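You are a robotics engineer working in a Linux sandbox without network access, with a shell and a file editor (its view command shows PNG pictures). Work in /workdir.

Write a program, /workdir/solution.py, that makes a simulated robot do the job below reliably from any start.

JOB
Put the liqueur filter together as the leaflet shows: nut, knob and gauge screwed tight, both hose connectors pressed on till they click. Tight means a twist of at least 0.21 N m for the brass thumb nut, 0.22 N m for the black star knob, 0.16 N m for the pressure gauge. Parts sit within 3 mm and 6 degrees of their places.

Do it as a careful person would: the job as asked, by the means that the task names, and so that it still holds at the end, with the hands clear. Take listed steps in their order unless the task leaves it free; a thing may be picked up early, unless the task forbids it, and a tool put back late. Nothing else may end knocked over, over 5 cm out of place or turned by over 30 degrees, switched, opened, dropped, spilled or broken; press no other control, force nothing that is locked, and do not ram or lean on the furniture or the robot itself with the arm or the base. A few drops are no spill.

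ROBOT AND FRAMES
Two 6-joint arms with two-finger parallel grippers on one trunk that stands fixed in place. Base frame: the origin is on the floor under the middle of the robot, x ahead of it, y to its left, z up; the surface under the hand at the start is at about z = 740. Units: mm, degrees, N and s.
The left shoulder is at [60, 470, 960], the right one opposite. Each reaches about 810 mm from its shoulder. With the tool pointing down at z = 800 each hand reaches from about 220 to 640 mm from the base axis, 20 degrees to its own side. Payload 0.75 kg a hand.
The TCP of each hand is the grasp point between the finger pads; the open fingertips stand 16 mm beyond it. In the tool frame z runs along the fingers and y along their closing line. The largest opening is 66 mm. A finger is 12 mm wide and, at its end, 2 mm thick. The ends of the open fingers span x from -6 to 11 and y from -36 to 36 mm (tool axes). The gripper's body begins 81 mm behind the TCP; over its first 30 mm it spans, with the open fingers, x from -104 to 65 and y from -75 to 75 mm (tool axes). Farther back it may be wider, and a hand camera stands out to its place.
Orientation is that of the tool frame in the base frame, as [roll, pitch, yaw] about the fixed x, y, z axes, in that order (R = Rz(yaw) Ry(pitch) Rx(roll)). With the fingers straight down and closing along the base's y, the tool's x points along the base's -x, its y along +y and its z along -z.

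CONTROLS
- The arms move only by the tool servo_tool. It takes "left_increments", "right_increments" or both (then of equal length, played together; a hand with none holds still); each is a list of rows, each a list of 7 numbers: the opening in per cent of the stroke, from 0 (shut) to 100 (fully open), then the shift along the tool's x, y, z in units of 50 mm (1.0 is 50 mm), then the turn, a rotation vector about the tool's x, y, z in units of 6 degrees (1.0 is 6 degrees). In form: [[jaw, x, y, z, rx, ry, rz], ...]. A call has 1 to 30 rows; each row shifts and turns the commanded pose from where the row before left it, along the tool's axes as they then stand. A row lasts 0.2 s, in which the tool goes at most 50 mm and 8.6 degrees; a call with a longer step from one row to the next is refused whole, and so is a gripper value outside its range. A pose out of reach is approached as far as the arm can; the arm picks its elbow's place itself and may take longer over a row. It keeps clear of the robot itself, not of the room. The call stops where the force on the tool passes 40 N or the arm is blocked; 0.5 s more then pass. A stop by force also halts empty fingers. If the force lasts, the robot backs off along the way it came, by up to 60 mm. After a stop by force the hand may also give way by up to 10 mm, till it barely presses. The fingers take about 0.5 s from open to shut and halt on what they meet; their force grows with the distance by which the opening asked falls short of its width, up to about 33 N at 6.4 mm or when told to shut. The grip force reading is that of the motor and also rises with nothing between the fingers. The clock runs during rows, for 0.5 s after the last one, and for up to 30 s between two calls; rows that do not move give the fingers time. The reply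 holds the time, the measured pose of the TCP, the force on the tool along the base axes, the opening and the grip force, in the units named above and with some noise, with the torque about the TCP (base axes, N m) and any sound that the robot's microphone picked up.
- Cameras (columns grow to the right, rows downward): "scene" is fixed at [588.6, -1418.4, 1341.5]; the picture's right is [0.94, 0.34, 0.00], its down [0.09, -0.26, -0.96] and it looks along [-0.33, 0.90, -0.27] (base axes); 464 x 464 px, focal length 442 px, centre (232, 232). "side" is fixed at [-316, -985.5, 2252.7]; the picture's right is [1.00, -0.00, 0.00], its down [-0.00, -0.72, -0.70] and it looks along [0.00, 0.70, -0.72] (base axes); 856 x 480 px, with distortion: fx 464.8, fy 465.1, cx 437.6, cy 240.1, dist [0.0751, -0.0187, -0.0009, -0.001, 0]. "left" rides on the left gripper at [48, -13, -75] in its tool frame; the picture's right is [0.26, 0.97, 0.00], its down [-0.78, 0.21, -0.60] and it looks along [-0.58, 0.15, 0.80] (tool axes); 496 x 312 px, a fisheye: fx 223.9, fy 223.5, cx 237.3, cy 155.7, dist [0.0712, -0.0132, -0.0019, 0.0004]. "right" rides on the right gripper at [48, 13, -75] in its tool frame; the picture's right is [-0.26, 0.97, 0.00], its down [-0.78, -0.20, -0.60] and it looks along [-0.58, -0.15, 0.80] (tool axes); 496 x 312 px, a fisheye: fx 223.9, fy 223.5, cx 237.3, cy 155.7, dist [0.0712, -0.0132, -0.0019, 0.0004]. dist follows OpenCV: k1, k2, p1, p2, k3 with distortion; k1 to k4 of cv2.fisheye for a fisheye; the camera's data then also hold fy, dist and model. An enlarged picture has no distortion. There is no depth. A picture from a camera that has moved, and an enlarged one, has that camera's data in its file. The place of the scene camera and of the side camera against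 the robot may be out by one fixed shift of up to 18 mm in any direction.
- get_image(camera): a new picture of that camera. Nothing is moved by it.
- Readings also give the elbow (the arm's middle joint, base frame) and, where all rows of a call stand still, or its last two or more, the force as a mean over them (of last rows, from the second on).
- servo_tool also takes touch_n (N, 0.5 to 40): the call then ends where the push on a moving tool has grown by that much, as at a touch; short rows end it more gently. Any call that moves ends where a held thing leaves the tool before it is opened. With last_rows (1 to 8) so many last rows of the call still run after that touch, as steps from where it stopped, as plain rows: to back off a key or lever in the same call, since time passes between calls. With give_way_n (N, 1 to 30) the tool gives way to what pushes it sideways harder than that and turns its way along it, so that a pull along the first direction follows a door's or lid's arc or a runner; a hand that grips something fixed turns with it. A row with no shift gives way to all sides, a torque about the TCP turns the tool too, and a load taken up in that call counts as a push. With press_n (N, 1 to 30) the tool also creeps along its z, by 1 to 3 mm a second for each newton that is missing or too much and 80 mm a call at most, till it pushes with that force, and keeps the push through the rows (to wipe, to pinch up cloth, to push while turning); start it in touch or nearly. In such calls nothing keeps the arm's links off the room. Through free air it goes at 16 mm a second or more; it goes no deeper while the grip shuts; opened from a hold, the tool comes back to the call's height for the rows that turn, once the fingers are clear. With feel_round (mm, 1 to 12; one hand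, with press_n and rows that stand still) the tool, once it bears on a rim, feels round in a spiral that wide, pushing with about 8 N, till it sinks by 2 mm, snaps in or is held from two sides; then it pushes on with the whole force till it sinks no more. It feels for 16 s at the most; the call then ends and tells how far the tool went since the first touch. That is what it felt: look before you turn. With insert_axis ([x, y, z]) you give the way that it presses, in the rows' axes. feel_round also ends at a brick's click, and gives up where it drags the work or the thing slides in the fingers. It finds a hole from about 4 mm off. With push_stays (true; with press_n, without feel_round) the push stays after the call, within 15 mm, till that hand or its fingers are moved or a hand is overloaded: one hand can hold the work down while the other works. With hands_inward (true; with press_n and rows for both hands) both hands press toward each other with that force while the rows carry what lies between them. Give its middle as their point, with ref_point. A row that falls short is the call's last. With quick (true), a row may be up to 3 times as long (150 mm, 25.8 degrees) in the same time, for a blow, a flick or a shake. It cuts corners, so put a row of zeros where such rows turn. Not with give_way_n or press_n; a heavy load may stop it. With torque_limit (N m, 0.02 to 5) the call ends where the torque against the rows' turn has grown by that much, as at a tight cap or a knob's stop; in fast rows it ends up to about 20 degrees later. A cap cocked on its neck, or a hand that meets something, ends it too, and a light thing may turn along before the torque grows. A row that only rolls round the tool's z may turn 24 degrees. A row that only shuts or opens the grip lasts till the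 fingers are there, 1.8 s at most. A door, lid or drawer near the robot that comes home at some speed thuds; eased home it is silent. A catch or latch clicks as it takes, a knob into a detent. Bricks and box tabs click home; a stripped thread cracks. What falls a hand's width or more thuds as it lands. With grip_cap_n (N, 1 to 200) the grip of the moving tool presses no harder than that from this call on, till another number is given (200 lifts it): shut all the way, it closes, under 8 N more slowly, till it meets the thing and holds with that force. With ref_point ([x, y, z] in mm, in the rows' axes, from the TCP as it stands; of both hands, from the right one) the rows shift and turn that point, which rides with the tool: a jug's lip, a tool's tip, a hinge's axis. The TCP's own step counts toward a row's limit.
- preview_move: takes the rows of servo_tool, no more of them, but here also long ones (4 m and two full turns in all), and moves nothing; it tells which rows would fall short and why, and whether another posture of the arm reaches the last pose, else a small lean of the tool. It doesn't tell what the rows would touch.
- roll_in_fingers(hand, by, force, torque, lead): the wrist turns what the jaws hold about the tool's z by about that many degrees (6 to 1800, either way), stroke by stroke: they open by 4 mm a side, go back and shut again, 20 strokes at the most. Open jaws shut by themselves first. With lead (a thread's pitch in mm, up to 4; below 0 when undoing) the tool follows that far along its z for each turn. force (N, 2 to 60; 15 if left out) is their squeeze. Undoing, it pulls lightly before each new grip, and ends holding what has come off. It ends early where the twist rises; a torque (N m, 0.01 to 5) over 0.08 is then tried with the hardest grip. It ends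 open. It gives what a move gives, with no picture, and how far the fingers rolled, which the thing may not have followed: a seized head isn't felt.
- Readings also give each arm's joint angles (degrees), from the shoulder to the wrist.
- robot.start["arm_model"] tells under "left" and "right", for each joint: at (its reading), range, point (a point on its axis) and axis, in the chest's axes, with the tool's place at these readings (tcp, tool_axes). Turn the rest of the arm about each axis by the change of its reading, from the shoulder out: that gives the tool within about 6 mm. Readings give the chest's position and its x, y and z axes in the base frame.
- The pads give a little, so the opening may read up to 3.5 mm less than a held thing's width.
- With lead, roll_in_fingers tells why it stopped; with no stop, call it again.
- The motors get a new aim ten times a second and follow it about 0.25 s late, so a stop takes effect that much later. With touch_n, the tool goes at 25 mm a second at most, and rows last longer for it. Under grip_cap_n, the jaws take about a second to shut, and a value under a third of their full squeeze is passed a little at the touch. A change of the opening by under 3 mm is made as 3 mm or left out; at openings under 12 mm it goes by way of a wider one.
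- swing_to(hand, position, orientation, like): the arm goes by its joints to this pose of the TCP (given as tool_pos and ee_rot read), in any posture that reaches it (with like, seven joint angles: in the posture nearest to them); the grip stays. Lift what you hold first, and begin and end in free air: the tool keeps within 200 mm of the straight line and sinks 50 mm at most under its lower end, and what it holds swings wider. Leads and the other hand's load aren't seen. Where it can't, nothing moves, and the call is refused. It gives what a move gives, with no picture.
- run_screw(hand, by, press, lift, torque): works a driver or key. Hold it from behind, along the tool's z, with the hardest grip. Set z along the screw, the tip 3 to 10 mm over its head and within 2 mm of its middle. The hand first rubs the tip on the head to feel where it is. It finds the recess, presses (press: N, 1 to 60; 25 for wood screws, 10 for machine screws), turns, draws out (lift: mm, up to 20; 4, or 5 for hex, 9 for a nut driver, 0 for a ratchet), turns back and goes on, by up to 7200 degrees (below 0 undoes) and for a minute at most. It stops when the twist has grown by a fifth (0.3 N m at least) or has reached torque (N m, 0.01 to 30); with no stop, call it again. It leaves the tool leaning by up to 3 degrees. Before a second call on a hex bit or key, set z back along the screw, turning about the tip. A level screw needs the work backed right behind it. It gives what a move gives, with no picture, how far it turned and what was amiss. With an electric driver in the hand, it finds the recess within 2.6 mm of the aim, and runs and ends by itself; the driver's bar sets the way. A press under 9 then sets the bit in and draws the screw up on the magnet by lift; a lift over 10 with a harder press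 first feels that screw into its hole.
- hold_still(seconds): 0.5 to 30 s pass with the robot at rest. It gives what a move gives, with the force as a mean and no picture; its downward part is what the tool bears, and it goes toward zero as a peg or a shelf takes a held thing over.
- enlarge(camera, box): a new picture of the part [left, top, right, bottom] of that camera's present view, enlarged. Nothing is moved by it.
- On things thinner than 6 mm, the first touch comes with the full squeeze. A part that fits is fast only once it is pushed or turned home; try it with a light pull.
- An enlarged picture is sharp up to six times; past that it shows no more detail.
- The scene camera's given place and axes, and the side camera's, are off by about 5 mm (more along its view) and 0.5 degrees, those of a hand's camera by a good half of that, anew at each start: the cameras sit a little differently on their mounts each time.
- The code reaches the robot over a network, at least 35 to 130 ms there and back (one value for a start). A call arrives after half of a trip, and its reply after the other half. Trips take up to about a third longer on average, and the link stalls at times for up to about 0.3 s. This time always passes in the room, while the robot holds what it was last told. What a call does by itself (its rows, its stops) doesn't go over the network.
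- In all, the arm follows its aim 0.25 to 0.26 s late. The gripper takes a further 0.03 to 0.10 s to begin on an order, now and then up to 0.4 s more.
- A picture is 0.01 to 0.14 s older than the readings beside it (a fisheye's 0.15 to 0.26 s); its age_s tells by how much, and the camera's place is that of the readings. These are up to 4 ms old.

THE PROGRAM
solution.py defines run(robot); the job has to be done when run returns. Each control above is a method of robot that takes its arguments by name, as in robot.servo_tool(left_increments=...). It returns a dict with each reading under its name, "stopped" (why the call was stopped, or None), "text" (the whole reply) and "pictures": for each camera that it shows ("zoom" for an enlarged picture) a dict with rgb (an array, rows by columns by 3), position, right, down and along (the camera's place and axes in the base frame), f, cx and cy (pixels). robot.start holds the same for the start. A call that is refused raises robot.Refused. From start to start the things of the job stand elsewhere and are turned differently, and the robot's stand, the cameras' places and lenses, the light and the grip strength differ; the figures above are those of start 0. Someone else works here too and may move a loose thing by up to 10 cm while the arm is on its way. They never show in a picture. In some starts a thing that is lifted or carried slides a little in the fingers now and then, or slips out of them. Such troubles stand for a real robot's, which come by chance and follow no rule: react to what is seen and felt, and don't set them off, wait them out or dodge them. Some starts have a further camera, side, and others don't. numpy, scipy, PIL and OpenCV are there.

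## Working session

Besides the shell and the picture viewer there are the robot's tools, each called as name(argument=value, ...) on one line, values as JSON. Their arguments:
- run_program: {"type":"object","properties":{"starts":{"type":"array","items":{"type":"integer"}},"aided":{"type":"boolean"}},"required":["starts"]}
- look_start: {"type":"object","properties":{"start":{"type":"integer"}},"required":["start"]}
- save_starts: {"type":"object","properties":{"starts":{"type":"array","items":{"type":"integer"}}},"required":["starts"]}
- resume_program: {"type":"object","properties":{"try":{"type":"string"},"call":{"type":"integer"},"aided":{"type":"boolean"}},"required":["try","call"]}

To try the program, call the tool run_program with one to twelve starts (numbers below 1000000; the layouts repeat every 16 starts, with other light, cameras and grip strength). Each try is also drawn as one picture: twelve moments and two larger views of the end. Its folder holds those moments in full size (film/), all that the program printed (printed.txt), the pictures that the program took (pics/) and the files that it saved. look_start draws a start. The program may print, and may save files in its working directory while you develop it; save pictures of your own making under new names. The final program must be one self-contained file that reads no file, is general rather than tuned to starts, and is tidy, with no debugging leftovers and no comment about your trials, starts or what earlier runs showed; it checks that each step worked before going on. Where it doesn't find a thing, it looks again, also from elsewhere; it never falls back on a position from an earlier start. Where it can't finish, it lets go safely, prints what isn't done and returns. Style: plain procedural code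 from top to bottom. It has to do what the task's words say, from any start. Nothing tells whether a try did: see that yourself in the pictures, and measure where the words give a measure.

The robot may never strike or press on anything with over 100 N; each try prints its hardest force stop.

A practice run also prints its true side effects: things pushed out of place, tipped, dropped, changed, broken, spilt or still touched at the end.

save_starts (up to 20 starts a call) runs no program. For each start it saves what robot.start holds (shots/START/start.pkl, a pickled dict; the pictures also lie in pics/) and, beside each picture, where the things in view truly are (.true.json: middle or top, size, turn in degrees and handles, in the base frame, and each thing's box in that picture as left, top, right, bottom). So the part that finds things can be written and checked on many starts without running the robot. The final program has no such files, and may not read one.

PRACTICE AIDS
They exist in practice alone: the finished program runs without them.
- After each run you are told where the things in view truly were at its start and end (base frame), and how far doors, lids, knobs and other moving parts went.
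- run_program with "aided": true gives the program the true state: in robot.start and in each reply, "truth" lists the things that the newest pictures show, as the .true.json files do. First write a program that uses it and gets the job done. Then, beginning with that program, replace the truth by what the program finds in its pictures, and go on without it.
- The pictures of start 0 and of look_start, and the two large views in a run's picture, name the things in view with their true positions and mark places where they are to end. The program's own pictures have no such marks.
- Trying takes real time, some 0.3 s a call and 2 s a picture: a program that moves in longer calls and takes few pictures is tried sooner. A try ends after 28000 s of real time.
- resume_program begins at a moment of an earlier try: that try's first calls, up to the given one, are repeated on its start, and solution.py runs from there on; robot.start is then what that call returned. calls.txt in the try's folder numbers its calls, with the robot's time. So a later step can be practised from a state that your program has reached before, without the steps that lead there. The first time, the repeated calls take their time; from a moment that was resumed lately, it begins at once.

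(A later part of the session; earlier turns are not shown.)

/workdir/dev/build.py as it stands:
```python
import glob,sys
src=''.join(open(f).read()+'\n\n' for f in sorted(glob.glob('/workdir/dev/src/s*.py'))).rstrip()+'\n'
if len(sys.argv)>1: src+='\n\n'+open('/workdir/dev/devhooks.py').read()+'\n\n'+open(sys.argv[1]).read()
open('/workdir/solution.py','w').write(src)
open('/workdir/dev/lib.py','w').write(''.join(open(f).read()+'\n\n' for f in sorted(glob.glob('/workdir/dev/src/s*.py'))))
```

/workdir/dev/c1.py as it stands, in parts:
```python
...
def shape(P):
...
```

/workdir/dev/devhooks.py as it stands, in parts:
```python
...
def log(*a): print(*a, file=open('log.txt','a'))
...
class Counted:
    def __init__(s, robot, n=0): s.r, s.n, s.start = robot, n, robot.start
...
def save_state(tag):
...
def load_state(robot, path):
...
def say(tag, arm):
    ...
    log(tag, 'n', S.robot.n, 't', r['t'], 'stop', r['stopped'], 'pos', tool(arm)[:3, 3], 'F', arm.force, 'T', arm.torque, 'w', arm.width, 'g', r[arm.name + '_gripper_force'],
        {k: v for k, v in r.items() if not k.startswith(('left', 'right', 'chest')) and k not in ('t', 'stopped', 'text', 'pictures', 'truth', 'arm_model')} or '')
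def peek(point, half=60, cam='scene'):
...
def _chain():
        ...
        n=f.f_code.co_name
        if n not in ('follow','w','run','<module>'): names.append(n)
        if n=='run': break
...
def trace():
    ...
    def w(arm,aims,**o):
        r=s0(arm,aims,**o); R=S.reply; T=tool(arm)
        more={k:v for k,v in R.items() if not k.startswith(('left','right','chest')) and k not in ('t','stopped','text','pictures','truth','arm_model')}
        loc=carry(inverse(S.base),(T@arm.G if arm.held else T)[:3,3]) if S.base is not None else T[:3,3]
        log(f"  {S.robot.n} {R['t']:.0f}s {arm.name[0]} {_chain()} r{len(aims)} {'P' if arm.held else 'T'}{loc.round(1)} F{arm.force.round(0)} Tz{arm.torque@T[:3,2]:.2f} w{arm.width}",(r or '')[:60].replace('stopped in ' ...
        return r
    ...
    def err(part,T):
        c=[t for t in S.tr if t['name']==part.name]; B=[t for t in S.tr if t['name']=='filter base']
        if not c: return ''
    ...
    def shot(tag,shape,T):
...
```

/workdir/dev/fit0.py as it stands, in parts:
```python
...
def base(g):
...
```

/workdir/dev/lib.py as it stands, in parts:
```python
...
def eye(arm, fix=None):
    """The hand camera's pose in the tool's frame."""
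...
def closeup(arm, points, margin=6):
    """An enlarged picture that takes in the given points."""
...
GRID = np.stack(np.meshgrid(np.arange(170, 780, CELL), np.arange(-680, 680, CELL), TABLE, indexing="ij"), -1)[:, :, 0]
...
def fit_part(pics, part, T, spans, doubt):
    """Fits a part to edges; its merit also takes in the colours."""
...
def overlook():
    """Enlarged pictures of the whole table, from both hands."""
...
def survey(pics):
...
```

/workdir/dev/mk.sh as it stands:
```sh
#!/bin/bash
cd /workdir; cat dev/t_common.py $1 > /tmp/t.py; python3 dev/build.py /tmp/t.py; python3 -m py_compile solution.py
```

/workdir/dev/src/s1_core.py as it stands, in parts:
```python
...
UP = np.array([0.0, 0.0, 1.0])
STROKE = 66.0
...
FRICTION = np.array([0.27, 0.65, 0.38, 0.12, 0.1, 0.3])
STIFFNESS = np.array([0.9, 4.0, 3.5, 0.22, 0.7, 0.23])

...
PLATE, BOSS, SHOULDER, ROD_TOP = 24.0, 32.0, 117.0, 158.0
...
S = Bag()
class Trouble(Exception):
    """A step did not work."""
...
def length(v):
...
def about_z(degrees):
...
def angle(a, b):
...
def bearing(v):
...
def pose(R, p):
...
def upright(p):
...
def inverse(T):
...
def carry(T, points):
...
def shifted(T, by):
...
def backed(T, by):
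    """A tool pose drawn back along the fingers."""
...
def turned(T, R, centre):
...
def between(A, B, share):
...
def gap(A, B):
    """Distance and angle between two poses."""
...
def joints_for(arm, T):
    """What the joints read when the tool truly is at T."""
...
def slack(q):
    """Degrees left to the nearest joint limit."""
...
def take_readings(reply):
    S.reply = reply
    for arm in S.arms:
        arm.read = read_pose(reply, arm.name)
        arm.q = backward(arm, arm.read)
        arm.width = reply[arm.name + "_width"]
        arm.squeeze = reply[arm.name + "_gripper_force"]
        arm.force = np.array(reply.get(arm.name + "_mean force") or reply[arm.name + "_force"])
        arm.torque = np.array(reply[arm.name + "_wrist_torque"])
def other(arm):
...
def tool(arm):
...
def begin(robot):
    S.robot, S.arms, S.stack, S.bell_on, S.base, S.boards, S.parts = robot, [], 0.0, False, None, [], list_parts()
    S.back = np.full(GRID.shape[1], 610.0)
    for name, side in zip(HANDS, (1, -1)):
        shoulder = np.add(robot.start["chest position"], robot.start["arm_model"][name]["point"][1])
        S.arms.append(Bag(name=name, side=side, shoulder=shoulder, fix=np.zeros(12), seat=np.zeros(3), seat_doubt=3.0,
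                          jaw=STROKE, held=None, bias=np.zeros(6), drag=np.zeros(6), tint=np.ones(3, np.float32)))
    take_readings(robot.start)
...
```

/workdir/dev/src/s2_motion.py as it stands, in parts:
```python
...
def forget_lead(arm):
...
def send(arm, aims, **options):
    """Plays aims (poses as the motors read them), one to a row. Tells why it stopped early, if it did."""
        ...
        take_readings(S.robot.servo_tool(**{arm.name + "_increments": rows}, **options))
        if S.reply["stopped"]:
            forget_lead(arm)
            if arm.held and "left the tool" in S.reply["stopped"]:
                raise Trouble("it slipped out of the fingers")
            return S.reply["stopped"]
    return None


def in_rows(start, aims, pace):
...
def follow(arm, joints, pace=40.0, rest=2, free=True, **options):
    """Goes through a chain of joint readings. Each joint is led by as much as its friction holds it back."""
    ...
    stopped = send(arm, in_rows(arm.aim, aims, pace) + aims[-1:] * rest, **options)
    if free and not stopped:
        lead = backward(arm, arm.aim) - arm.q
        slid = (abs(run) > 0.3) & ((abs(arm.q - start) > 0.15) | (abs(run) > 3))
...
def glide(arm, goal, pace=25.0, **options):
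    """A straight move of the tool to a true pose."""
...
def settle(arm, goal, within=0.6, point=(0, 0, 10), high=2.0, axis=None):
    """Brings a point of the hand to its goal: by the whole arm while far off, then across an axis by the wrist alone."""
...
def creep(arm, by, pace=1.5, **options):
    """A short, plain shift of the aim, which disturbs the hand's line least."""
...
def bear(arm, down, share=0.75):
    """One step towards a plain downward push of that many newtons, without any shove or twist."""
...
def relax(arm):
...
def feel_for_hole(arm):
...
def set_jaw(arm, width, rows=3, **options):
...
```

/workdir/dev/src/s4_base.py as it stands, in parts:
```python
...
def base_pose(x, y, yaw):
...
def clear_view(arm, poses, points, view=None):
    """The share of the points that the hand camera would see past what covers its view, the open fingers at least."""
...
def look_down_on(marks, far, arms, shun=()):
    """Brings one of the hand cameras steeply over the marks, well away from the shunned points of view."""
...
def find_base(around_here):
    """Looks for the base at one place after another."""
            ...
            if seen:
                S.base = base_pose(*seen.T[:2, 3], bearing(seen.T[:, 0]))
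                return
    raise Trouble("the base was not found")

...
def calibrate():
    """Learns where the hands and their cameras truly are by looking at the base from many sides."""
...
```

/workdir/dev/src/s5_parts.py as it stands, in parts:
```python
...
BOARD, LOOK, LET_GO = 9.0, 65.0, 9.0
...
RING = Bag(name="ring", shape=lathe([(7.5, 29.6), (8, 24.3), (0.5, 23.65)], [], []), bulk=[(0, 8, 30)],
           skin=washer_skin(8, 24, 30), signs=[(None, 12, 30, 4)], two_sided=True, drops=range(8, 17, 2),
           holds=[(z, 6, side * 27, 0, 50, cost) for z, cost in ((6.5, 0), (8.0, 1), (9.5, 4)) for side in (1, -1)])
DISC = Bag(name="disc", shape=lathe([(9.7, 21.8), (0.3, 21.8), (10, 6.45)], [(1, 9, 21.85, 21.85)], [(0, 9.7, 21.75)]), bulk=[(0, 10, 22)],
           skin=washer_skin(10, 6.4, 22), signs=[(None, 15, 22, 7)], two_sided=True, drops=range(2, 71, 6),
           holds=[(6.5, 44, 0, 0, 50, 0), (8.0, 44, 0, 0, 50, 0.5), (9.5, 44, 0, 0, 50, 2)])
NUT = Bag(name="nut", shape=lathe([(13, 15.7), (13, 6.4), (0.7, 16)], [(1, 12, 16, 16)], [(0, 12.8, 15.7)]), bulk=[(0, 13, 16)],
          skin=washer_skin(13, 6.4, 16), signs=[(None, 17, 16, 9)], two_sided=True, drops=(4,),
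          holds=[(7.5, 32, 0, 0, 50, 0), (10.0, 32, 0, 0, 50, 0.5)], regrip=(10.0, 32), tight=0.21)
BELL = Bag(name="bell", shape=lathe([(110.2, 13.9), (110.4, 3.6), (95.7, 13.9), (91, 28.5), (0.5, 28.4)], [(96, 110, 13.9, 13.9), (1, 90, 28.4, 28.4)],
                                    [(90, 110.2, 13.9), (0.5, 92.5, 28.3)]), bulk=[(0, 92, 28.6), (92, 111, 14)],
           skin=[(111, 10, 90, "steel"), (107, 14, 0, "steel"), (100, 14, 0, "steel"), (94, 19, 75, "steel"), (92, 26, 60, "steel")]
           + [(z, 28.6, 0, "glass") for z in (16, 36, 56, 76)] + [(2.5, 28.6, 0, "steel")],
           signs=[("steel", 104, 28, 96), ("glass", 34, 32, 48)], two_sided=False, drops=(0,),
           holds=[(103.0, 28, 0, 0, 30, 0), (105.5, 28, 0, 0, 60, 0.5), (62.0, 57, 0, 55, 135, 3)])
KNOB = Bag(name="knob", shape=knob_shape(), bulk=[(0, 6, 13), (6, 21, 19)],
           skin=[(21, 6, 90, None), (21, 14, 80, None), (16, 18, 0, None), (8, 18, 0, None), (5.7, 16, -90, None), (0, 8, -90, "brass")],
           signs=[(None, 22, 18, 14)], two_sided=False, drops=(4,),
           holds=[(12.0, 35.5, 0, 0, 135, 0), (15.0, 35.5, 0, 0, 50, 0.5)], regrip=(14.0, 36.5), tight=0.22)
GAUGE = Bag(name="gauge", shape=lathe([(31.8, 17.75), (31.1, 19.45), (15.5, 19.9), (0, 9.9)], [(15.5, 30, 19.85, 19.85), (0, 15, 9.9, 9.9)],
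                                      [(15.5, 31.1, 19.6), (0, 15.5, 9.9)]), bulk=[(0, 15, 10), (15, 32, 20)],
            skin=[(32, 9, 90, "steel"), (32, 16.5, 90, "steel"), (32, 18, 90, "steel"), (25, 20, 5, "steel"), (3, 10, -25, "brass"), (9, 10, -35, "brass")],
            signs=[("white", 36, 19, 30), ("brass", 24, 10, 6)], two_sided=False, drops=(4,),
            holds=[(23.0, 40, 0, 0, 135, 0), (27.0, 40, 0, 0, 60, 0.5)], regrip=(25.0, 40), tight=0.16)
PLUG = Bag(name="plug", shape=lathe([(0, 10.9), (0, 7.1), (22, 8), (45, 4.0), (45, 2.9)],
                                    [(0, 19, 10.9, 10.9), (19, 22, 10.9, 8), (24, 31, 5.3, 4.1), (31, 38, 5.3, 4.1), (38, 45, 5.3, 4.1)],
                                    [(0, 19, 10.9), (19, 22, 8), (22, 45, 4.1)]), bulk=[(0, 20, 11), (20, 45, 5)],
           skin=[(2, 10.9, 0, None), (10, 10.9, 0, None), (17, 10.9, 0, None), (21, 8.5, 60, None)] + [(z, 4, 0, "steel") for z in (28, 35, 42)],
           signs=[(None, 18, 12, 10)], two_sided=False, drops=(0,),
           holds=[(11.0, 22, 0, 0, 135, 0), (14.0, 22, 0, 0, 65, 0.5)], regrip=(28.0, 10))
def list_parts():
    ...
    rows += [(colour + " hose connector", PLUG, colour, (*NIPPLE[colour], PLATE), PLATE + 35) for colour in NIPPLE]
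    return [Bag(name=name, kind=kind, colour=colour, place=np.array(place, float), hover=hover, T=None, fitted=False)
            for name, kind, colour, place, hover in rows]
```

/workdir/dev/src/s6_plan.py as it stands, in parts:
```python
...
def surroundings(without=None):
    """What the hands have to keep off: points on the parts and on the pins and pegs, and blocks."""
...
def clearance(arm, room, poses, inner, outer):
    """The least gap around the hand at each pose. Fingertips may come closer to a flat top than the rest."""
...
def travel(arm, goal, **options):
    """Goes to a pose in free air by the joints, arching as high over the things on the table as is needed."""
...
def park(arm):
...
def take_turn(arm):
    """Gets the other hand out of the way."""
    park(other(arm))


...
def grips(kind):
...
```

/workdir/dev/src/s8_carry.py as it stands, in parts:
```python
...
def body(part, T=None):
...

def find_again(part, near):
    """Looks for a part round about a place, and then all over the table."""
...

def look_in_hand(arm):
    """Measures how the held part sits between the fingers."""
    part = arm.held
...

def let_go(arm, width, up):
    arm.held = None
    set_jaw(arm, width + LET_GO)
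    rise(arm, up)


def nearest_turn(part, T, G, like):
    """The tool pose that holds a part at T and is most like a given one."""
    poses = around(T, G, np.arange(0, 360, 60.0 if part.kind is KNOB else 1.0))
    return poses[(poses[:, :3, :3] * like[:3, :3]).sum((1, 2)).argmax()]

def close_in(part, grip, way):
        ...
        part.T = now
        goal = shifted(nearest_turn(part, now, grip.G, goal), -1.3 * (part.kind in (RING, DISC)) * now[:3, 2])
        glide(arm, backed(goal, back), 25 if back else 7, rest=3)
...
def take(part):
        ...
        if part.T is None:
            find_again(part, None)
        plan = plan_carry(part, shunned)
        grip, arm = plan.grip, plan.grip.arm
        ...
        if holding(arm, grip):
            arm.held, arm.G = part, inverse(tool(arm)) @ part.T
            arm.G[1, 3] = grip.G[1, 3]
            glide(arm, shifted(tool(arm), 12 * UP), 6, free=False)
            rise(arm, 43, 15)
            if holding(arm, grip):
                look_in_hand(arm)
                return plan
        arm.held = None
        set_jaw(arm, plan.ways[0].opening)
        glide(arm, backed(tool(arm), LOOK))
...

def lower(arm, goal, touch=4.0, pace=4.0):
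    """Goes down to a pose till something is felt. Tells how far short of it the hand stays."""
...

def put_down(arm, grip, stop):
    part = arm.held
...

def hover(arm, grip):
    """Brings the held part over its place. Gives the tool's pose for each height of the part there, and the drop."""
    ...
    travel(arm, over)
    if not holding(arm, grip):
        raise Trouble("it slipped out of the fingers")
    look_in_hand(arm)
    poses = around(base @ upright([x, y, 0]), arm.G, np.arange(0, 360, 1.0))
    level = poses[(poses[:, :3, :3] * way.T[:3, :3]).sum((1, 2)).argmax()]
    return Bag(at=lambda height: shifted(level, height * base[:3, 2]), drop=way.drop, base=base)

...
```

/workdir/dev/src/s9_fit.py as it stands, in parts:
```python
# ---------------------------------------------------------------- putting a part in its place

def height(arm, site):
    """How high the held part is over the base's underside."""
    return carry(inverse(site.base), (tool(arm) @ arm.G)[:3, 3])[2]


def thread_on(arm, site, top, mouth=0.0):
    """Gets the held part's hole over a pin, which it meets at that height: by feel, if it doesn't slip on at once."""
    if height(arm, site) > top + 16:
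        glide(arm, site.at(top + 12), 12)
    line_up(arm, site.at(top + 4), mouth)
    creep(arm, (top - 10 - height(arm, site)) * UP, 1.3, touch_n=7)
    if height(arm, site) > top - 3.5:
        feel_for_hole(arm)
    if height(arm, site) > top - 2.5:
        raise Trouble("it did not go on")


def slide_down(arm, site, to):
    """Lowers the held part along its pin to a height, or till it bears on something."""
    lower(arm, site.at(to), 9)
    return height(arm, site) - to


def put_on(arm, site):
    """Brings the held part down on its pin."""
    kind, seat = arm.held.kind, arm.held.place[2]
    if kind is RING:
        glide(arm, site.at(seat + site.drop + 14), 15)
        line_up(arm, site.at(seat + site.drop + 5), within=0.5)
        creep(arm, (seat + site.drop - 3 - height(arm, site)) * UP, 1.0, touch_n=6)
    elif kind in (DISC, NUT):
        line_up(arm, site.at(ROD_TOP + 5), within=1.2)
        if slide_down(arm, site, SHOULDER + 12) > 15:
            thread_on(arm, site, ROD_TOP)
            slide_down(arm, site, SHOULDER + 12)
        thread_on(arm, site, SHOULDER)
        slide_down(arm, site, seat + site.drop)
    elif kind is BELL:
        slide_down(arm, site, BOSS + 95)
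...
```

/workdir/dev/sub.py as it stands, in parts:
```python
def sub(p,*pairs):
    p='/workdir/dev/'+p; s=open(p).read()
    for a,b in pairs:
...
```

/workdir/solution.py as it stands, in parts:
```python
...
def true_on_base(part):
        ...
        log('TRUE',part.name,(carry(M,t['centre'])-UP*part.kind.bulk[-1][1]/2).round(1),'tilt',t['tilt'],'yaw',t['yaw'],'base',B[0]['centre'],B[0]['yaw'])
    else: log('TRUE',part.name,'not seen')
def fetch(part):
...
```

```bash
cd /workdir/dev; cat > /tmp/ed.py <<'EOF'
import sys; sys.path.insert(0,'/workdir/dev')
from sub import *
sub('src/s1_core.py',
 ("STIFFNESS = np.array([0.9, 4.0, 3.5, 0.22, 0.7, 0.23])","STIFFNESS = np.array([2.0, 4.3, 3.8, 0.8, 1.45, 0.3])"),
 ("    S.reply = reply\n","    S.reply = reply\n    S.clicks += any(sound in str(reply.get(\"heard\")) for sound in (\"snap\", \"click\"))\n"),
 ("    S.back = np.full(GRID.shape[1], 610.0)\n","    S.back, S.clicks, S.busy = np.full(GRID.shape[1], 610.0), 0, None\n"),
 ("jaw=STROKE, held=None,","jaw=STROKE, held=None, clamp=0.0,"),
 ("        arm.squeeze = reply[arm.name + \"_gripper_force\"]\n",""),
)
sub('src/s2_motion.py',
 ("""        if S.reply["stopped"]:
            forget_lead(arm)
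            if arm.held and "left the tool" in S.reply["stopped"]:
                raise Trouble("it slipped out of the fingers")
            return S.reply["stopped"]
""","""        if S.reply["stopped"]:
            forget_lead(arm)
        if arm.held and arm.width < 0.6 * arm.clamp:
            arm.held.T, arm.held.near, arm.held = None, tool(arm)[:3, 3], None
            raise Trouble("it slipped out of the fingers")
        if S.reply["stopped"]:
            return S.reply["stopped"]
"""),
 ("""    if free and not stopped:
""","""    if free and stopped:
        raise Trouble("the arm was stopped on its way")
    if free:
"""),
)
sub('src/s5_parts.py',("T=None, fitted=False)","T=None, near=None, fitted=False)"))
sub('src/s6_plan.py',("    park(other(arm))\n","    S.busy = other(arm)\n    park(other(arm))\n    S.busy = arm\n"))
sub('src/s8_carry.py',
 ("            find_again(part, None)\n","            find_again(part, part.near)\n"),
 ("            arm.held, arm.G = part, inverse(tool(arm)) @ part.T\n","            arm.held, arm.clamp, arm.G = part, arm.width, inverse(tool(arm)) @ part.T\n"),
 ("""            rise(arm, 43, 15)
            if holding(arm, grip):
                look_in_hand(arm)
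                return plan
        arm.held = None
""","""            lift_clear(arm, 43)
            look_in_hand(arm)
            return plan
"""),
 ("""def find_again(""",'''def lift_clear(arm, by):
    """Lifts the held part, right off the rod if it is on it."""
    local = carry(inverse(S.base), (tool(arm) @ arm.G)[:3, 3])
    rise(arm, max(by, ROD_TOP + 14 - local[2]) if length(local[:2]) < 30 else by, 15)


def find_again('''),
 ("""    if not holding(arm, grip):
        raise Trouble("it slipped out of the fingers")
    look_in_hand(arm)
    poses""","""    look_in_hand(arm)
    poses"""),
)
between('src/s8_carry.py',"def put_down(","def hover(",'''def put_down(arm, stop=None):
    """Puts the held part down: as planned if that can be done, else wherever there is room."""
    part, room = arm.held, surroundings(arm.held)
    grip = Bag(arm=arm, width=arm.clamp + 1.5)
    for stop in [stop] * (stop is not None) + [part.T] + sum(stops_for(part, room), []):
        way = way_to_put(stop, 40, grip, arm.G, room)
        if way:
            travel(arm, shifted(way.T, 40 * UP))
            glide(arm, shifted(way.T, 8 * UP), 12)
            settle(arm, shifted(way.T, 8 * UP), 1.5)
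            lower(arm, shifted(way.T, -2 * UP), 7, 2)
            part.T = stop
            return let_go(arm, 45)
    raise Trouble("no way was found to put it down")


''')
sub('src/s8_carry.py',("""def let_go(arm, width, up):
    arm.held = None
    set_jaw(arm, width + LET_GO)
""","""def let_go(arm, up):
    arm.held = None
    set_jaw(arm, arm.width + 1.5 + LET_GO)
"""),
("def lower(arm, goal, touch=4.0, pace=4.0):","def lower(arm, goal, touch, pace=4.0):"))
open('/workdir/dev/src/s9_fit.py','w').write('''# ---------------------------------------------------------------- putting a part in its place

def height(arm, site):
    """How high the held part is over the base's underside."""
    return carry(inverse(site.base), (tool(arm) @ arm.G)[:3, 3])[2]


def thread_on(arm, site, top, mouth=0.0):
    """Gets the held part's hole over a pin, which it meets at that height: by feel, if it doesn't slip on at once."""
    if height(arm, site) > top + 16:
        glide(arm, site.at(top + 12), 12, free=False)
    line_up(arm, site.at(top + 4), mouth)
    creep(arm, (top - 10 - height(arm, site)) * UP, 1.3, touch_n=7)
    if height(arm, site) > top - 3.5:
        feel_for_hole(arm)
    return height(arm, site) < top - 2.5


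def slide_down(arm, site, to):
    """Lowers the held part along its pin to a height, or till it bears on something. Tells how far short it stays."""
    lower(arm, site.at(to), 9)
    return height(arm, site) - to


def slide_past(arm, site, top, to):
    """Lowers the held part to a height, past an edge that may hold it up."""
    return slide_down(arm, site, to) < 15 or thread_on(arm, site, top) and slide_down(arm, site, to) < 15


def put_on(arm, site):
    """Brings the held part down on its pin. Tells whether it went on."""
    kind, seat = arm.held.kind, arm.held.place[2]
    if kind is RING:
        glide(arm, site.at(seat + site.drop + 14), 15)
        line_up(arm, site.at(seat + site.drop + 5), within=0.5)
        creep(arm, (seat + site.drop - 3 - height(arm, site)) * UP, 1.0, touch_n=6)
        return True
    if kind in (DISC, NUT):
        line_up(arm, site.at(ROD_TOP + 5), within=1.2)
        return (slide_past(arm, site, ROD_TOP, SHOULDER + 12) and thread_on(arm, site, SHOULDER)
                and slide_down(arm, site, seat + site.drop) < 12)
    if kind is BELL:
        slide_down(arm, site, BOSS + 95)
        line_up(arm, site.at(BOSS + 88), within=1.0)
        return (slide_past(arm, site, BOSS + 70, ROD_TOP - 84) and thread_on(arm, site, ROD_TOP - 96, 96)
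                and slide_down(arm, site, seat - 2) < 7)
    return thread_on(arm, site, ROD_TOP if kind is KNOB else PLATE + 12)


def note_fitted(part, z=None):
    """Keeps track of what is on the base: a part at that height of its pin, or off it."""
    part.fitted, part.at = z is not None, np.array([*part.place[:2], z or 0.0])
    S.stack = 10.0 * sum(known.fitted and known.kind is DISC for known in S.parts)
    S.bell_on = any(known.fitted and known.kind is BELL for known in S.parts)
    move_base(S.base)


def set_on(grip):
    """Puts the held part on its pin and lets go. Tells whether that could be done with this grip."""
    arm, part = grip.arm, grip.arm.held
    for _ in range(3):
        site = hover(arm, grip)
        if site is None:
            return False
        went_on, z = put_on(arm, site), height(arm, site)
        if went_on:
            note_fitted(part, z if part.kind in (NUT, KNOB, GAUGE, PLUG) else part.place[2])
            let_go(arm, max(40, part.hover - z))
            return True
        rise(arm, part.hover - z, 12)
    return False


def deliver(part):
    """Brings a part from the table to its pin, by way of another grip if need be."""
    for _ in range(5):
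        plan = take(part)
        if plan.stop is None and set_on(plan.grip):
            return
        put_down(plan.grip.arm, plan.stop)
    raise Trouble("it would not go on")


def see_on_pin(arm, part, heights):
    """A part's pose on the base, looked for at several heights of its pin."""
    starts = [S.base @ upright([*part.place[:2], z]) for z in heights]
    pic = closeup(arm, np.vstack([body(part, T) for T in starts]), 10)
    seen = max((fit_part([pic], part, T, (3, 2, 1.5, 1, 0.7), (3, 3, 8, 2, 2, 3)) for T in starts), key=lambda seen: seen.merit)
    return seen.T if seen.merit > 0.15 else None


def sits_right(arm, part, above=0.0):
    """Looks, from up to three sides, whether a part sits in its place, or on its pin at most that far above it."""
    seat, cameras = part.place[2], []
    marks = body(part, S.base @ upright(part.place))
    for k in range(3):
        if k or clear_view(arm, tool(arm), marks) < 0.7:
            arm = look_down_on(marks, 120, S.arms, cameras) or arm
        cameras.append((tool(arm) @ eye(arm))[:3, 3])
        sight_base(arm)
        T = see_on_pin(arm, part, np.arange(seat, seat + above + 5, 4))
        if T is not None:
            x, y, z = carry(inverse(S.base), T[:3, 3]) - part.place
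            if np.hypot(x, y) < 3.2 and -4 < z < 4 + above and angle(T[:3, 2], UP) < 5 + above / 2:
                return True
    return False


# ---------------------------------------------------------------- screwing and pressing

def way_in(grip, room, poses):
    return best_way(grip, room, poses, lambda poses: [backed(poses, back) for back in (0, 12, 30, LOOK)], ((16, 3, 0), (LET_GO, 2, 2)))


def plan_turning(part):
    """The grip with which a part on its thread is best turned, the run of headings and the way in."""
    room, T, best = surroundings(part), S.base @ upright(part.place), None
    for lean in (0, 8, -8, 16, -16, 24, -24, 34, -34, 45, -45):
        for arm in S.arms:
            if best is None or best.cost > abs(lean) / 6 + 2 * bool(lean):
                grip = grip_at(arm, *part.kind.regrip, lean, ahead=abs(lean) / 20)
                first, last = turning_arc(arm, room, T, grip.G, grip.width)
                way = last - first > 20 and way_in(grip, room, around(T, grip.G, np.arange(first, last + 1, 3)))
                cost = abs(lean) / 6 + 2 * bool(lean) + 250 / (last - first - 12) if way else np.inf
                if cost < (best.cost if best else np.inf):
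                    best = Bag(grip=grip, first=first, last=last, way=way, cost=cost)
    if best is None:
        raise Trouble("no way was found to turn it")
    return best


def reach_round(part, grip, way, z=None):
    """Brings the open fingers round a part on its pin, as if it were at that height. Gives the pose they are set for."""
    arm, seat, before = grip.arm, part.place[2], S.base
    take_turn(arm)
    arm.jaw = way.opening
    travel(arm, backed(way.T, LOOK), rest=3)
    sight_base(arm)
    goal = S.base @ inverse(before) @ way.T
    if gap(goal, way.T)[0] > 8:
        raise Trouble("the base has moved")
    glide(arm, backed(goal, 25), rest=3)
    T = see_on_pin(arm, part, (seat, seat + 4, seat + 8))
    if T is None:
        raise Trouble("it isn't on its pin")
    held_at = carry(T, grip.z * UP)
    T = pose(S.base[:3, :3], [*held_at[:2], T[2, 3] if z is None else S.base[2, 3] + z])
    goal = nearest_turn(part, T, grip.G, goal, 1.0)
    glide(arm, goal, 7)
    return T


def turn(arm, grip, degrees, pace, **options):
    """Turns the hand clockwise, as seen from above, about the axis of the part between its fingers."""
    here, steps = tool(arm), np.linspace(0, degrees, int(abs(degrees) / pace) + 2)[1:]
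    if grip.lean == 0:
        return send(arm, [arm.aim @ pose(about_z(step), 0) for step in steps], **options)
    centre = carry(here, grip.G[:3, 3])
    return follow(arm, [joints_for(arm, turned(here, about_z(-step), centre)) for step in steps], rest=0, free=False, **options)


def twist(arm, grip):
    """The clockwise twist on the part between the fingers, with the joints' friction in it."""
    lever, axis = arm.read[:3, :3] @ grip.G[:3, 3], arm.read[:3, :3] @ grip.G[:3, 2]
    return (arm.torque - np.cross(lever, arm.force) / 1000) @ axis


def tighten(arm, grip, run, need, idle):
    """Turns on in small steps, that far at most. Tells whether the twist, less the idle one, rose well over what is needed."""
    twists = []
    for _ in range(int(min(run, 45) / 2.5)):
        turn(arm, grip, 2.5, 3)
        twists.append(twist(arm, grip) - idle)
        if len(twists) > 1 and min(twists[-2:]) > 1.3 * need + 0.02:
            return True
    return len(twists) > 8 and np.median(twists[-5:]) > 1.15 * need


def screw(part):
    """Turns a part down its thread, stroke by stroke, till it is tight under two separate grips."""
    plan = plan_turning(part)
    grip, arm = plan.grip, plan.grip.arm
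    seat = reach_round(part, grip, plan.way, part.place[2])

    def run_left():
        return (bearing((inverse(seat) @ tool(arm) @ grip.G)[:3, 0]) - plan.first + 10) % 360 - 10

    idles, total, snug, firm = [0.08], 0.0, False, 0
    while firm < 2 and total < 3300:
        turn(arm, grip, run_left() - (min(plan.last - plan.first, 70 if snug else 360)), 8 if grip.lean else 22)
        settle(arm, around(seat, grip.G, np.array([plan.first + run_left()]))[0], 1.0)
        set_jaw(arm, 0, 3)
        if not holding(arm, grip):
            raise Trouble("it isn't between the fingers")
        creep(arm, -3 * UP)
        run = run_left()
        if snug or turn(arm, grip, run, 6 if grip.lean else 12, torque_limit=0.1):
            tight = tighten(arm, grip, run_left() + 4, part.kind.tight, np.median(idles))
            snug, firm = tight or not snug or twist(arm, grip) > np.median(idles) + 0.08, tight * (firm + 1)
        else:
            idles.append(np.clip(twist(arm, grip), 0.04, 0.14))
        total += max(run - run_left(), 20)
        set_jaw(arm, grip.width + LET_GO)
        creep(arm, 3 * UP)
    glide(arm, backed(tool(arm), LOOK))
    if firm < 2:
        raise Trouble("it did not get tight")
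    note_fitted(part, part.place[2])


def press_home(part):
    """Takes a connector by its barb and pushes straight down, harder and harder, till it clicks."""
    room = surroundings(part)
    options = [grip_at(arm, *PLUG.regrip, lean) for lean in (0, 10, -10, 20, -20, 30, -30, 45) for arm in S.arms]
    best = cheapest(options, lambda grip: way_in(grip, room, around(part.T, grip.G)))
    if best is None:
        raise Trouble("no way was found to press it on")
    grip, arm = best.grip, best.grip.arm
    T = reach_round(part, grip, best.ways[0])
    settle(arm, nearest_turn(part, T, grip.G, tool(arm), 1.0), 1.0)
    set_jaw(arm, 0, 4)
    if not holding(arm, grip):
        raise Trouble("it isn't between the fingers")
    clicks = S.clicks
    for push in (6, 10, 14, 18, 22, 25, 28, 31, 33, 34, 34):
        if S.clicks > clicks or bear(arm, push):
            break
    relax(arm)
    set_jaw(arm, grip.width + LET_GO)
    glide(arm, backed(tool(arm), LOOK))
    if S.clicks == part.clicks:
        raise Trouble("it did not click")
    note_fitted(part, part.place[2])


# ---------------------------------------------------------------- the job

def draw_back(arm):
    """Opens an empty hand and leaves by the freer way: upward, or back along the fingers."""
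    relax(arm)
    set_jaw(arm, max(arm.width + LET_GO, arm.jaw, 25))
    here, room = tool(arm), surroundings()
    paths = [shifted(here, np.outer((12, 25, 45, 70), way)) for way in (UP, -here[:3, 2])]
    paths = [path[slack(joints_for(arm, path)) > -2] for path in paths]
    paths = [path for path in paths if len(path)]
    if paths:
        glide(arm, max(paths, key=lambda path: clearance(arm, room, path, arm.width, arm.width).min() + len(path))[-1], 15, free=False)


def free_hands():
    """Puts down whatever is held and gets the working hand clear."""
    arm = S.busy
    if arm and arm.held:
        lift_clear(arm, 20)
        put_down(arm)
    elif arm:
        draw_back(arm)


def take_stock(part):
    """After a trouble: finds out anew where the base is, and whether the part is on its pin."""
    x, y = S.base[:2, 3]
    find_base([(x, y)] + BASE_PLACES)
    if part.fitted or part.T is None and part.near is not None and length(part.near[:2] - carry(S.base, part.place)[:2]) < 45:
        loose = 8.0 * (part.kind in (NUT, KNOB, GAUGE, PLUG))
        note_fitted(part, part.place[2] + loose / 2)
        if not sits_right(S.busy, part, loose):
            part.T, part.near = None, carry(S.base, part.place)
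            note_fitted(part)


def fit_in(part):
    if not part.fitted:
        part.clicks = S.clicks
        deliver(part)
    if part.kind is PLUG:
        press_home(part)
    elif part.kind in (NUT, KNOB, GAUGE):
        screw(part)
    if not sits_right(S.busy, part):
        raise Trouble("it doesn't sit in its place")


def persist(step, mend, *things):
    """Tries a step several times over, and sets things straight between the tries."""
    for tries_left in range(5, -1, -1):
        try:
            if tries_left < 5:
                free_hands()
                mend(*things)
            return step(*things)
        except (Trouble, S.robot.Refused):
            if not tries_left:
                raise


def get_ready():
    find_base(BASE_PLACES)
    calibrate()
    survey(overlook())


def stand_clear():
    free_hands()
    for arm in S.arms:
        park(arm)


def run(robot):
    begin(robot)
    to_do = list(S.parts)
    try:
        persist(get_ready, lambda: None)
        while to_do:
            persist(fit_in, take_stock, to_do[0])
            to_do.pop(0)
    except (Trouble, robot.Refused) as trouble:
        print("Not done: %s (%s)." % (", ".join(part.name for part in to_do), trouble))
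    try:
        persist(stand_clear, lambda: None)
    except (Trouble, robot.Refused) as trouble:
        print("The hands are not clear (%s)." % trouble)
''')
sub('src/s8_carry.py',('''def nearest_turn(part, T, G, like):
    """The tool pose that holds a part at T and is most like a given one."""
    poses = around(T, G, np.arange(0, 360, 60.0 if part.kind is KNOB else 1.0))
''','''def nearest_turn(T, G, like, step=1.0):
    """The tool pose that holds a part at T and is most like a given one."""
    poses = around(T, G, np.arange(0, 360, step))
'''),
("nearest_turn(part, now, grip.G, goal)","nearest_turn(now, grip.G, goal, 60 if part.kind is KNOB else 1)"),
("""    poses = around(base @ upright([x, y, 0]), arm.G, np.arange(0, 360, 1.0))
    level = poses[(poses[:, :3, :3] * way.T[:3, :3]).sum((1, 2)).argmax()]
""","""    level = nearest_turn(base @ upright([x, y, 0]), arm.G, way.T)
"""))
sub('src/s9_fit.py',("nearest_turn(part, T, grip.G, goal, 1.0)","nearest_turn(T, grip.G, goal)"),("nearest_turn(part, T, grip.G, tool(arm), 1.0)","nearest_turn(T, grip.G, tool(arm))"))
sub('src/s1_core.py',("STEEL = ","BASE_PLACES = [(430, 0), (430, 130), (430, -130)]\nSTEEL = "))
sub('src/s4_base.py',("""                S.base = base_pose(*seen.T[:2, 3], bearing(seen.T[:, 0]))
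                return
""","""                return move_base(seen.T)
"""))
EOF
python3 /tmp/ed.py; grep -n "def line_up" -A6 src/s8_carry.py
```

```text
211:def line_up(arm, goal, mouth=0.0, within=0.7):
212-    """Brings the held part's hole, at that height in the part, truly to where the goal has it."""
213-    glide(arm, goal, 10)
214-    settle(arm, goal, within, carry(arm.G, mouth * UP), 3.0, UP)
```

```bash
cd /workdir/dev; cat > t_common.py <<'EOF'
def true_on_base(part):
    if not S.truth0: return
    T=peek(S.base[:3,3]+UP*80,110) or []; B=[t for t in T if t['name']=='filter base']; c=[t for t in T if t['name']==part.name]
    if B and c:
        M=inverse(base_pose(*B[0]['centre'][:2],B[0]['yaw'])); t=min(c,key=lambda t:length(carry(M,t['centre'])-part.place-UP*5))
        log('TRUE',part.name,(carry(M,t['centre'])-UP*part.kind.bulk[-1][1]/2).round(1),'tilt',t['tilt'],'yaw',t['yaw'],'base',B[0]['centre'],B[0]['yaw'])
    else: log('TRUE',part.name,'not seen')
def hook(name,after=None,before=None):
    G=globals(); f0=G[name]
    def w(*a,**k):
        if before: before(*a)
        r=f0(*a,**k)
        if after: after(r,*a)
        return r
    G[name]=w
def _ti(s,*a): Exception.__init__(s,*a); log('TROUBLE',*a,_chain())
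Trouble.__init__=_ti
real_run=run
def hooks():
    trace()
    def done(r,part):
        true_on_base(part); k=S.parts.index(part); log('DONE',k,part.name,round(S.reply['t'])); S.next=k+1; save_state(str(k+1))
    hook('fit_in',done)
    def seen(T,arm,part,hs):
        log('PIN',part.name,f'm{BEST[0]:.2f} s{BEST[1]:.2f}',None if T is None else ((carry(inverse(S.base),T[:3,3])-part.place).round(1),round(angle(T[:3,2],UP),1)),'' if T is None else err(part,T)); shot('pin',part.kind.shape,T)
    hook('see_on_pin',seen)
    hook('put_on',lambda r,arm,site:(log('PUT',r,round(height(arm,site),1),'drop',site.drop),true_on_base(arm.held)))
    hook('plan_turning',lambda p,part:log('TURN',p.grip.arm.name,p.grip.lean,p.first,p.last))
    hook('twist',lambda r,*a:log('TWIST %.2f'%r))
    hook('tighten',lambda r,arm,grip,run,need,idle:log('TIGHT',r,round(run),round(idle,2)))
    hook('find_again',lambda r,part,near:log('FOUND',part.name,middle_of(part).round(),part.T[:3,2].round(2)))
    hook('deliver',lambda r,part:save_state('on%d'%S.parts.index(part)))
def _begin(robot,b=begin):
    b(Counted(robot)); S.fixed={k:{a:b for a,b in v.items() if a!='rgb'} for k,v in robot.start['pictures'].items()}
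    S.truth0=robot.start.get('truth'); S.next=0
def full(robot):
    globals()['begin']=_begin
    def ready(r):
        log('SURVEY',S.reply['t'],[p.name for p in S.parts if p.T is None]); save_state('0'); hooks()
    hook('get_ready',ready)
    real_run(robot); log('END',S.reply['t'])
def resume(robot,path,upto=14):
    load_state(robot,path); hooks()
    for part in S.parts[S.next:upto]: persist(fit_in,take_stock,part)
    persist(stand_clear,lambda:None); log('END',S.reply['t'])
EOF
cat > t_full.py <<'EOF'
def run(robot): full(robot)
EOF
python3 - <<'EOF'
import sys; sys.path.insert(0,'/workdir/dev')
from sub import *
sub('devhooks.py',("if n not in ('follow','w','run','<module>')","if n not in ('follow','w','run','<module>','persist','_ti','full','resume','<lambda>')"),
("{k:v for k,v in more.items() if not k.startswith('stopped')}","{k:v for k,v in more.items() if not k.startswith('stop')}"),
("(r or '')[:60].replace('stopped in ','')","(r or '').replace('stopped in ','')[:90]"),
("""        r=s0(arm,aims,**o); R=S.reply; T=tool(arm)
""","""        try: r=s0(arm,aims,**o)
        except Trouble: log('SLIP',S.reply['stopped'],arm.width,S.reply.get('heard'),tool(arm)[:3,3].round()); raise
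        R=S.reply; T=tool(arm)
"""))
EOF
./mk.sh dev/t_full.py; cd ..; python3 -m pyflakes solution.py 2>/dev/null | head
```

```text
(no output)
```

run_program(starts=[32,33,36,39], aided=true)

```text
start 32: the program crashed; ended at 656 s after 445 calls; force stops 0; side effects: none; picture: runs/026_start32/film.png
truly, at the start (base frame, mm): filter base middle [442.0, 110.0, 819.0], turned -10.0 degrees; red seal ring middle [324.0, 448.0, 748.0], turned 87.0 degrees; blue spacer disc middle [445.0, 523.0, 745.0], turned 116.0 degrees; brown filter pad middle [481.0, 295.0, 754.0], turned -131.0 degrees; blue spacer disc middle [608.0, 257.0, 752.0], turned -98.0 degrees; yellow filter pad middle [560.0, 365.0, 754.0], turned -90.0 degrees; blue spacer disc middle [502.0, 365.0, 754.0], turned -94.0 degrees; white filter pad middle [432.0, 449.0, 754.0], turned -176.0 degrees; blue spacer disc middle [404.0, 347.0, 754.0], turned 118.0 degrees; clear filter bell middle [553.0, -46.0, 804.0], turned 84.0 degrees; brass thumb nut middle [345.0, -177.0, 752.0], turned -72.0 degrees; black star knob middle [415.0, -275.0, 750.0], turned -96.0 degrees; pressure gauge middle [462.0, -86.0, 765.0], turned -40.0 degrees; red hose connector middle [415.0, -155.0, 760.0], turned 19.0 degrees; blue hose connector middle [558.0, -124.0, 760.0], turned -167.0 degrees; fittings board middle [478.0, -125.0, 749.0], turned -90.0 degrees
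truly, at the end (base frame, mm): filter base middle [442.0, 109.0, 819.0], turned -10.0 degrees; red seal ring middle [442.0, 110.0, 770.0], turned -77.0 degrees; blue spacer disc middle [445.0, 523.0, 745.0], turned 116.0 degrees; brown filter pad middle [442.0, 110.0, 787.0], turned -110.0 degrees; blue spacer disc middle [443.0, 109.0, 777.0], turned -102.0 degrees; yellow filter pad middle [560.0, 365.0, 754.0], turned -90.0 degrees; blue spacer disc middle [442.0, 110.0, 797.0], turned -109.0 degrees; white filter pad middle [432.0, 449.0, 754.0], turned -176.0 degrees; blue spacer disc middle [404.0, 347.0, 754.0], turned 118.0 degrees; clear filter bell middle [553.0, -46.0, 804.0], turned 84.0 degrees; brass thumb nut middle [345.0, -177.0, 752.0], turned -72.0 degrees; black star knob middle [415.0, -275.0, 750.0], turned -96.0 degrees; pressure gauge middle [462.0, -86.0, 765.0], turned -40.0 degrees; red hose connector middle [415.0, -155.0, 760.0], turned 19.0 degrees; blue hose connector middle [558.0, -124.0, 760.0], turned -167.0 degrees; fittings board middle [478.0, -125.0, 749.0], turned -90.0 degrees
Traceback (most recent call last):
  File "solution.py", line 2143, in run
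    def run(robot): full(robot)
                    ~~~~^^^^^^^
  File "solution.py", line 2138, in full
    real_run(robot); log('END',S.reply['t'])
    ~~~~~~~~^^^^^^^
  File "solution.py", line 1978, in run
    persist(fit_in, take_stock, to_do[0])
    ~~~~~~~^^^^^^^^^^^^^^^^^^^^^^^^^^^^^^
  File "solution.py", line 1954, in persist
    return step(*things)
  File "solution.py", line 2109, in w
    r=f0(*a,**k)
  File "solution.py", line 1938, in fit_in
    deliver(part)
    ~~~~~~~^^^^^^
  File "solution.py", line 2110, in w
    if after: after(r,*a)
              ~~~~~^^^^^^
  File "solution.py", line 2129, in <lambda>
    hook('deliver',lambda r,part:save_state('on%d'%S.parts.index(part)))
                                                   ~~~~~~~~~~~~~^^^^^^
ValueError: The truth value of an array with more than one element is ambiguous. Use a.any() or a.all()

start 33: the program crashed; ended at 291 s after 211 calls; force stops 0; side effects: none; picture: runs/026_start33/film.png
truly, at the start (base frame, mm): filter base middle [426.0, -145.0, 819.0], turned 33.0 degrees; red seal ring middle [396.0, 115.0, 753.0], turned -90.0 degrees; blue spacer disc middle [519.0, 185.0, 754.0], turned 167.0 degrees; brown filter pad middle [478.0, 35.0, 754.0], turned -90.0 degrees; blue spacer disc middle [547.0, 10.0, 754.0], turned -62.0 degrees; yellow filter pad middle [538.0, 118.0, 754.0], turned -2.0 degrees; blue spacer disc middle [478.0, 115.0, 754.0], turned -90.0 degrees; white filter pad middle [539.0, 280.0, 745.0], turned -28.0 degrees; blue spacer disc middle [379.0, 0.0, 754.0], turned -57.0 degrees; clear filter bell middle [529.0, -371.0, 804.0], turned -44.0 degrees; brass thumb nut middle [342.0, -356.0, 752.0], turned -83.0 degrees;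 black star knob middle [429.0, -508.0, 750.0], turned 62.0 degrees; pressure gauge middle [413.0, -265.0, 760.0], turned -179.0 degrees; red hose connector middle [424.0, -388.0, 760.0], turned -38.0 degrees; blue hose connector middle [474.0, -235.0, 751.0], turned -66.0 degrees; fittings board middle [478.0, -375.0, 749.0], turned -90.0 degrees
truly, at the end (base frame, mm): filter base middle [426.0, -145.0, 819.0], turned 33.0 degrees; red seal ring middle [425.0, -145.0, 770.0], turned 173.0 degrees; blue spacer disc middle [426.0, -144.0, 797.0], turned -141.0 degrees; brown filter pad middle [427.0, -145.0, 787.0], turned -109.0 degrees; blue spacer disc middle [427.0, -145.0, 777.0], turned -113.0 degrees; yellow filter pad middle [538.0, 118.0, 754.0], turned -2.0 degrees; blue spacer disc middle [478.0, 115.0, 754.0], turned -90.0 degrees; white filter pad middle [539.0, 280.0, 745.0], turned -28.0 degrees; blue spacer disc middle [379.0, 0.0, 754.0], turned -58.0 degrees; clear filter bell middle [529.0, -371.0, 804.0], turned -44.0 degrees; brass thumb nut middle [342.0, -356.0, 752.0], turned -83.0 degrees; black star knob middle [429.0, -508.0, 750.0], turned 62.0 degrees; pressure gauge middle [413.0, -265.0, 760.0], turned -179.0 degrees; red hose connector middle [424.0, -388.0, 760.0], turned -38.0 degrees; blue hose connector middle [474.0, -235.0, 751.0], turned -66.0 degrees; fittings board middle [478.0, -375.0, 749.0], turned -90.0 degrees
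Traceback (most recent call last):
  File "solution.py", line 2143, in run
    def run(robot): full(robot)
                    ~~~~^^^^^^^
  File "solution.py", line 2138, in full
    real_run(robot); log('END',S.reply['t'])
    ~~~~~~~~^^^^^^^
  File "solution.py", line 1978, in run
    persist(fit_in, take_stock, to_do[0])
    ~~~~~~~^^^^^^^^^^^^^^^^^^^^^^^^^^^^^^
  File "solution.py", line 1954, in persist
    return step(*things)
  File "solution.py", line 2109, in w
    r=f0(*a,**k)
  File "solution.py", line 1938, in fit_in
    deliver(part)
    ~~~~~~~^^^^^^
  File "solution.py", line 2110, in w
    if after: after(r,*a)
              ~~~~~^^^^^^
  File "solution.py", line 2129, in <lambda>
    hook('deliver',lambda r,part:save_state('on%d'%S.parts.index(part)))
                                                   ~~~~~~~~~~~~~^^^^^^
ValueError: The truth value of an array with more than one element is ambiguous. Use a.any() or a.all()

start 36: the program ran to its end; ended at 206 s after 121 calls; force stops 0; side effects: none; picture: runs/026_start36/film.png
truly, at the start (base frame, mm): filter base middle [451.0, -35.0, 819.0], turned -100.0 degrees; red seal ring middle [380.0, 208.0, 753.0], turned -91.0 degrees; blue spacer disc middle [525.0, 344.0, 751.0], turned -57.0 degrees; brown filter pad middle [470.0, 112.0, 754.0], turned 151.0 degrees; blue spacer disc middle [608.0, 109.0, 752.0], turned 132.0 degrees; yellow filter pad middle [531.0, 211.0, 754.0], turned -92.0 degrees; blue spacer disc middle [453.0, 211.0, 754.0], turned -15.0 degrees; white filter pad middle [424.0, 391.0, 745.0], turned 72.0 degrees; blue spacer disc middle [372.0, 119.0, 754.0], turned -155.0 degrees; clear filter bell middle [545.0, -86.0, 768.0], turned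 -27.0 degrees; brass thumb nut middle [369.0, -218.0, 755.0], turned 179.0 degrees; black star knob middle [402.0, -370.0, 755.0], turned 62.0 degrees; pressure gauge middle [592.0, -343.0, 765.0], turned 2.0 degrees; red hose connector middle [455.0, -285.0, 760.0], turned -23.0 degrees; blue hose connector middle [403.0, -266.0, 760.0], turned 94.0 degrees; fittings board middle [478.0, -275.0, 749.0], turned -90.0 degrees
truly, at the end (base frame, mm): filter base middle [451.0, -35.0, 819.0], turned -100.0 degrees; red seal ring middle [380.0, 208.0, 753.0], turned -91.0 degrees; blue spacer disc middle [525.0, 344.0, 751.0], turned -57.0 degrees; brown filter pad middle [470.0, 112.0, 754.0], turned 151.0 degrees; blue spacer disc middle [608.0, 109.0, 752.0], turned 132.0 degrees; yellow filter pad middle [531.0, 211.0, 754.0], turned -92.0 degrees; blue spacer disc middle [453.0, 211.0, 754.0], turned -15.0 degrees; white filter pad middle [424.0, 391.0, 745.0], turned 72.0 degrees; blue spacer disc middle [372.0, 119.0, 754.0], turned -155.0 degrees; clear filter bell middle [545.0, -86.0, 768.0], turned -27.0 degrees; brass thumb nut middle [369.0, -218.0, 755.0], turned 179.0 degrees; black star knob middle [402.0, -370.0, 755.0], turned 62.0 degrees; pressure gauge middle [592.0, -343.0, 765.0], turned 2.0 degrees; red hose connector middle [455.0, -285.0, 760.0], turned -23.0 degrees; blue hose connector middle [403.0, -266.0, 760.0], turned 94.0 degrees; fittings board middle [478.0, -275.0, 749.0], turned -90.0 degrees
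Not done: red seal ring, blue spacer disc, brown filter pad, blue spacer disc, yellow filter pad, blue spacer disc, white filter pad, blue spacer disc, brass thumb nut, clear filter bell, black star knob, pressure gauge, red hose connector, blue hose connector (no way was found to take it and bring it to its place).

start 39: the program ran to its end; ended at 150 s after 110 calls; force stops 0; side effects: filter seal is still touched; picture: runs/026_start39/film.png
truly, at the start (base frame, mm): filter base middle [374.0, 16.0, 819.0], turned 63.0 degrees; red seal ring middle [368.0, 318.0, 753.0], turned 92.0 degrees; blue spacer disc middle [450.0, 445.0, 745.0], turned 85.0 degrees; brown filter pad middle [492.0, 241.0, 754.0], turned -63.0 degrees; blue spacer disc middle [575.0, 137.0, 752.0], turned -38.0 degrees; yellow filter pad middle [562.0, 291.0, 754.0], turned -75.0 degrees; blue spacer disc middle [343.0, 415.0, 745.0], turned -116.0 degrees; white filter pad middle [566.0, 374.0, 754.0], turned -107.0 degrees; blue spacer disc middle [401.0, 226.0, 754.0], turned -73.0 degrees; clear filter bell middle [575.0, -187.0, 804.0], turned -84.0 degrees; brass thumb nut middle [348.0, -299.0, 753.0], turned 105.0 degrees; black star knob middle [451.0, -354.0, 750.0], turned 154.0 degrees; pressure gauge middle [490.0, -259.0, 765.0], turned 110.0 degrees; red hose connector middle [386.0, -159.0, 760.0], turned -66.0 degrees; blue hose connector middle [432.0, -134.0, 753.0], turned -178.0 degrees; disc board middle [478.0, 265.0, 744.0], turned -90.0 degrees
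truly, at the end (base frame, mm): filter base middle [374.0, 16.0, 819.0], turned 63.0 degrees; red seal ring middle [370.0, 316.0, 1023.0], turned 92.0 degrees; blue spacer disc middle [450.0, 445.0, 745.0], turned 85.0 degrees; brown filter pad middle [492.0, 241.0, 754.0], turned -63.0 degrees; blue spacer disc middle [575.0, 137.0, 752.0], turned -38.0 degrees; yellow filter pad middle [562.0, 291.0, 754.0], turned -75.0 degrees; blue spacer disc middle [343.0, 415.0, 745.0], turned -116.0 degrees; white filter pad middle [566.0, 374.0, 754.0], turned -107.0 degrees; blue spacer disc middle [401.0, 226.0, 754.0], turned -73.0 degrees; clear filter bell middle [575.0, -187.0, 804.0], turned -84.0 degrees; brass thumb nut middle [348.0, -299.0, 753.0], turned 105.0 degrees; black star knob middle [451.0, -354.0, 750.0], turned 154.0 degrees; pressure gauge middle [490.0, -259.0, 765.0], turned 110.0 degrees; red hose connector middle [386.0, -159.0, 760.0], turned -66.0 degrees; blue hose connector middle [432.0, -134.0, 753.0], turned -178.0 degrees; disc board middle [478.0, 265.0, 744.0], turned -90.0 degrees
Not done: red seal ring, blue spacer disc, brown filter pad, blue spacer disc, yellow filter pad, blue spacer disc, white filter pad, blue spacer disc, brass thumb nut, clear filter bell, black star knob, pressure gauge, red hose connector, blue hose connector (no way was found to put it down).
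The hands are not clear (no way was found to put it down).
```

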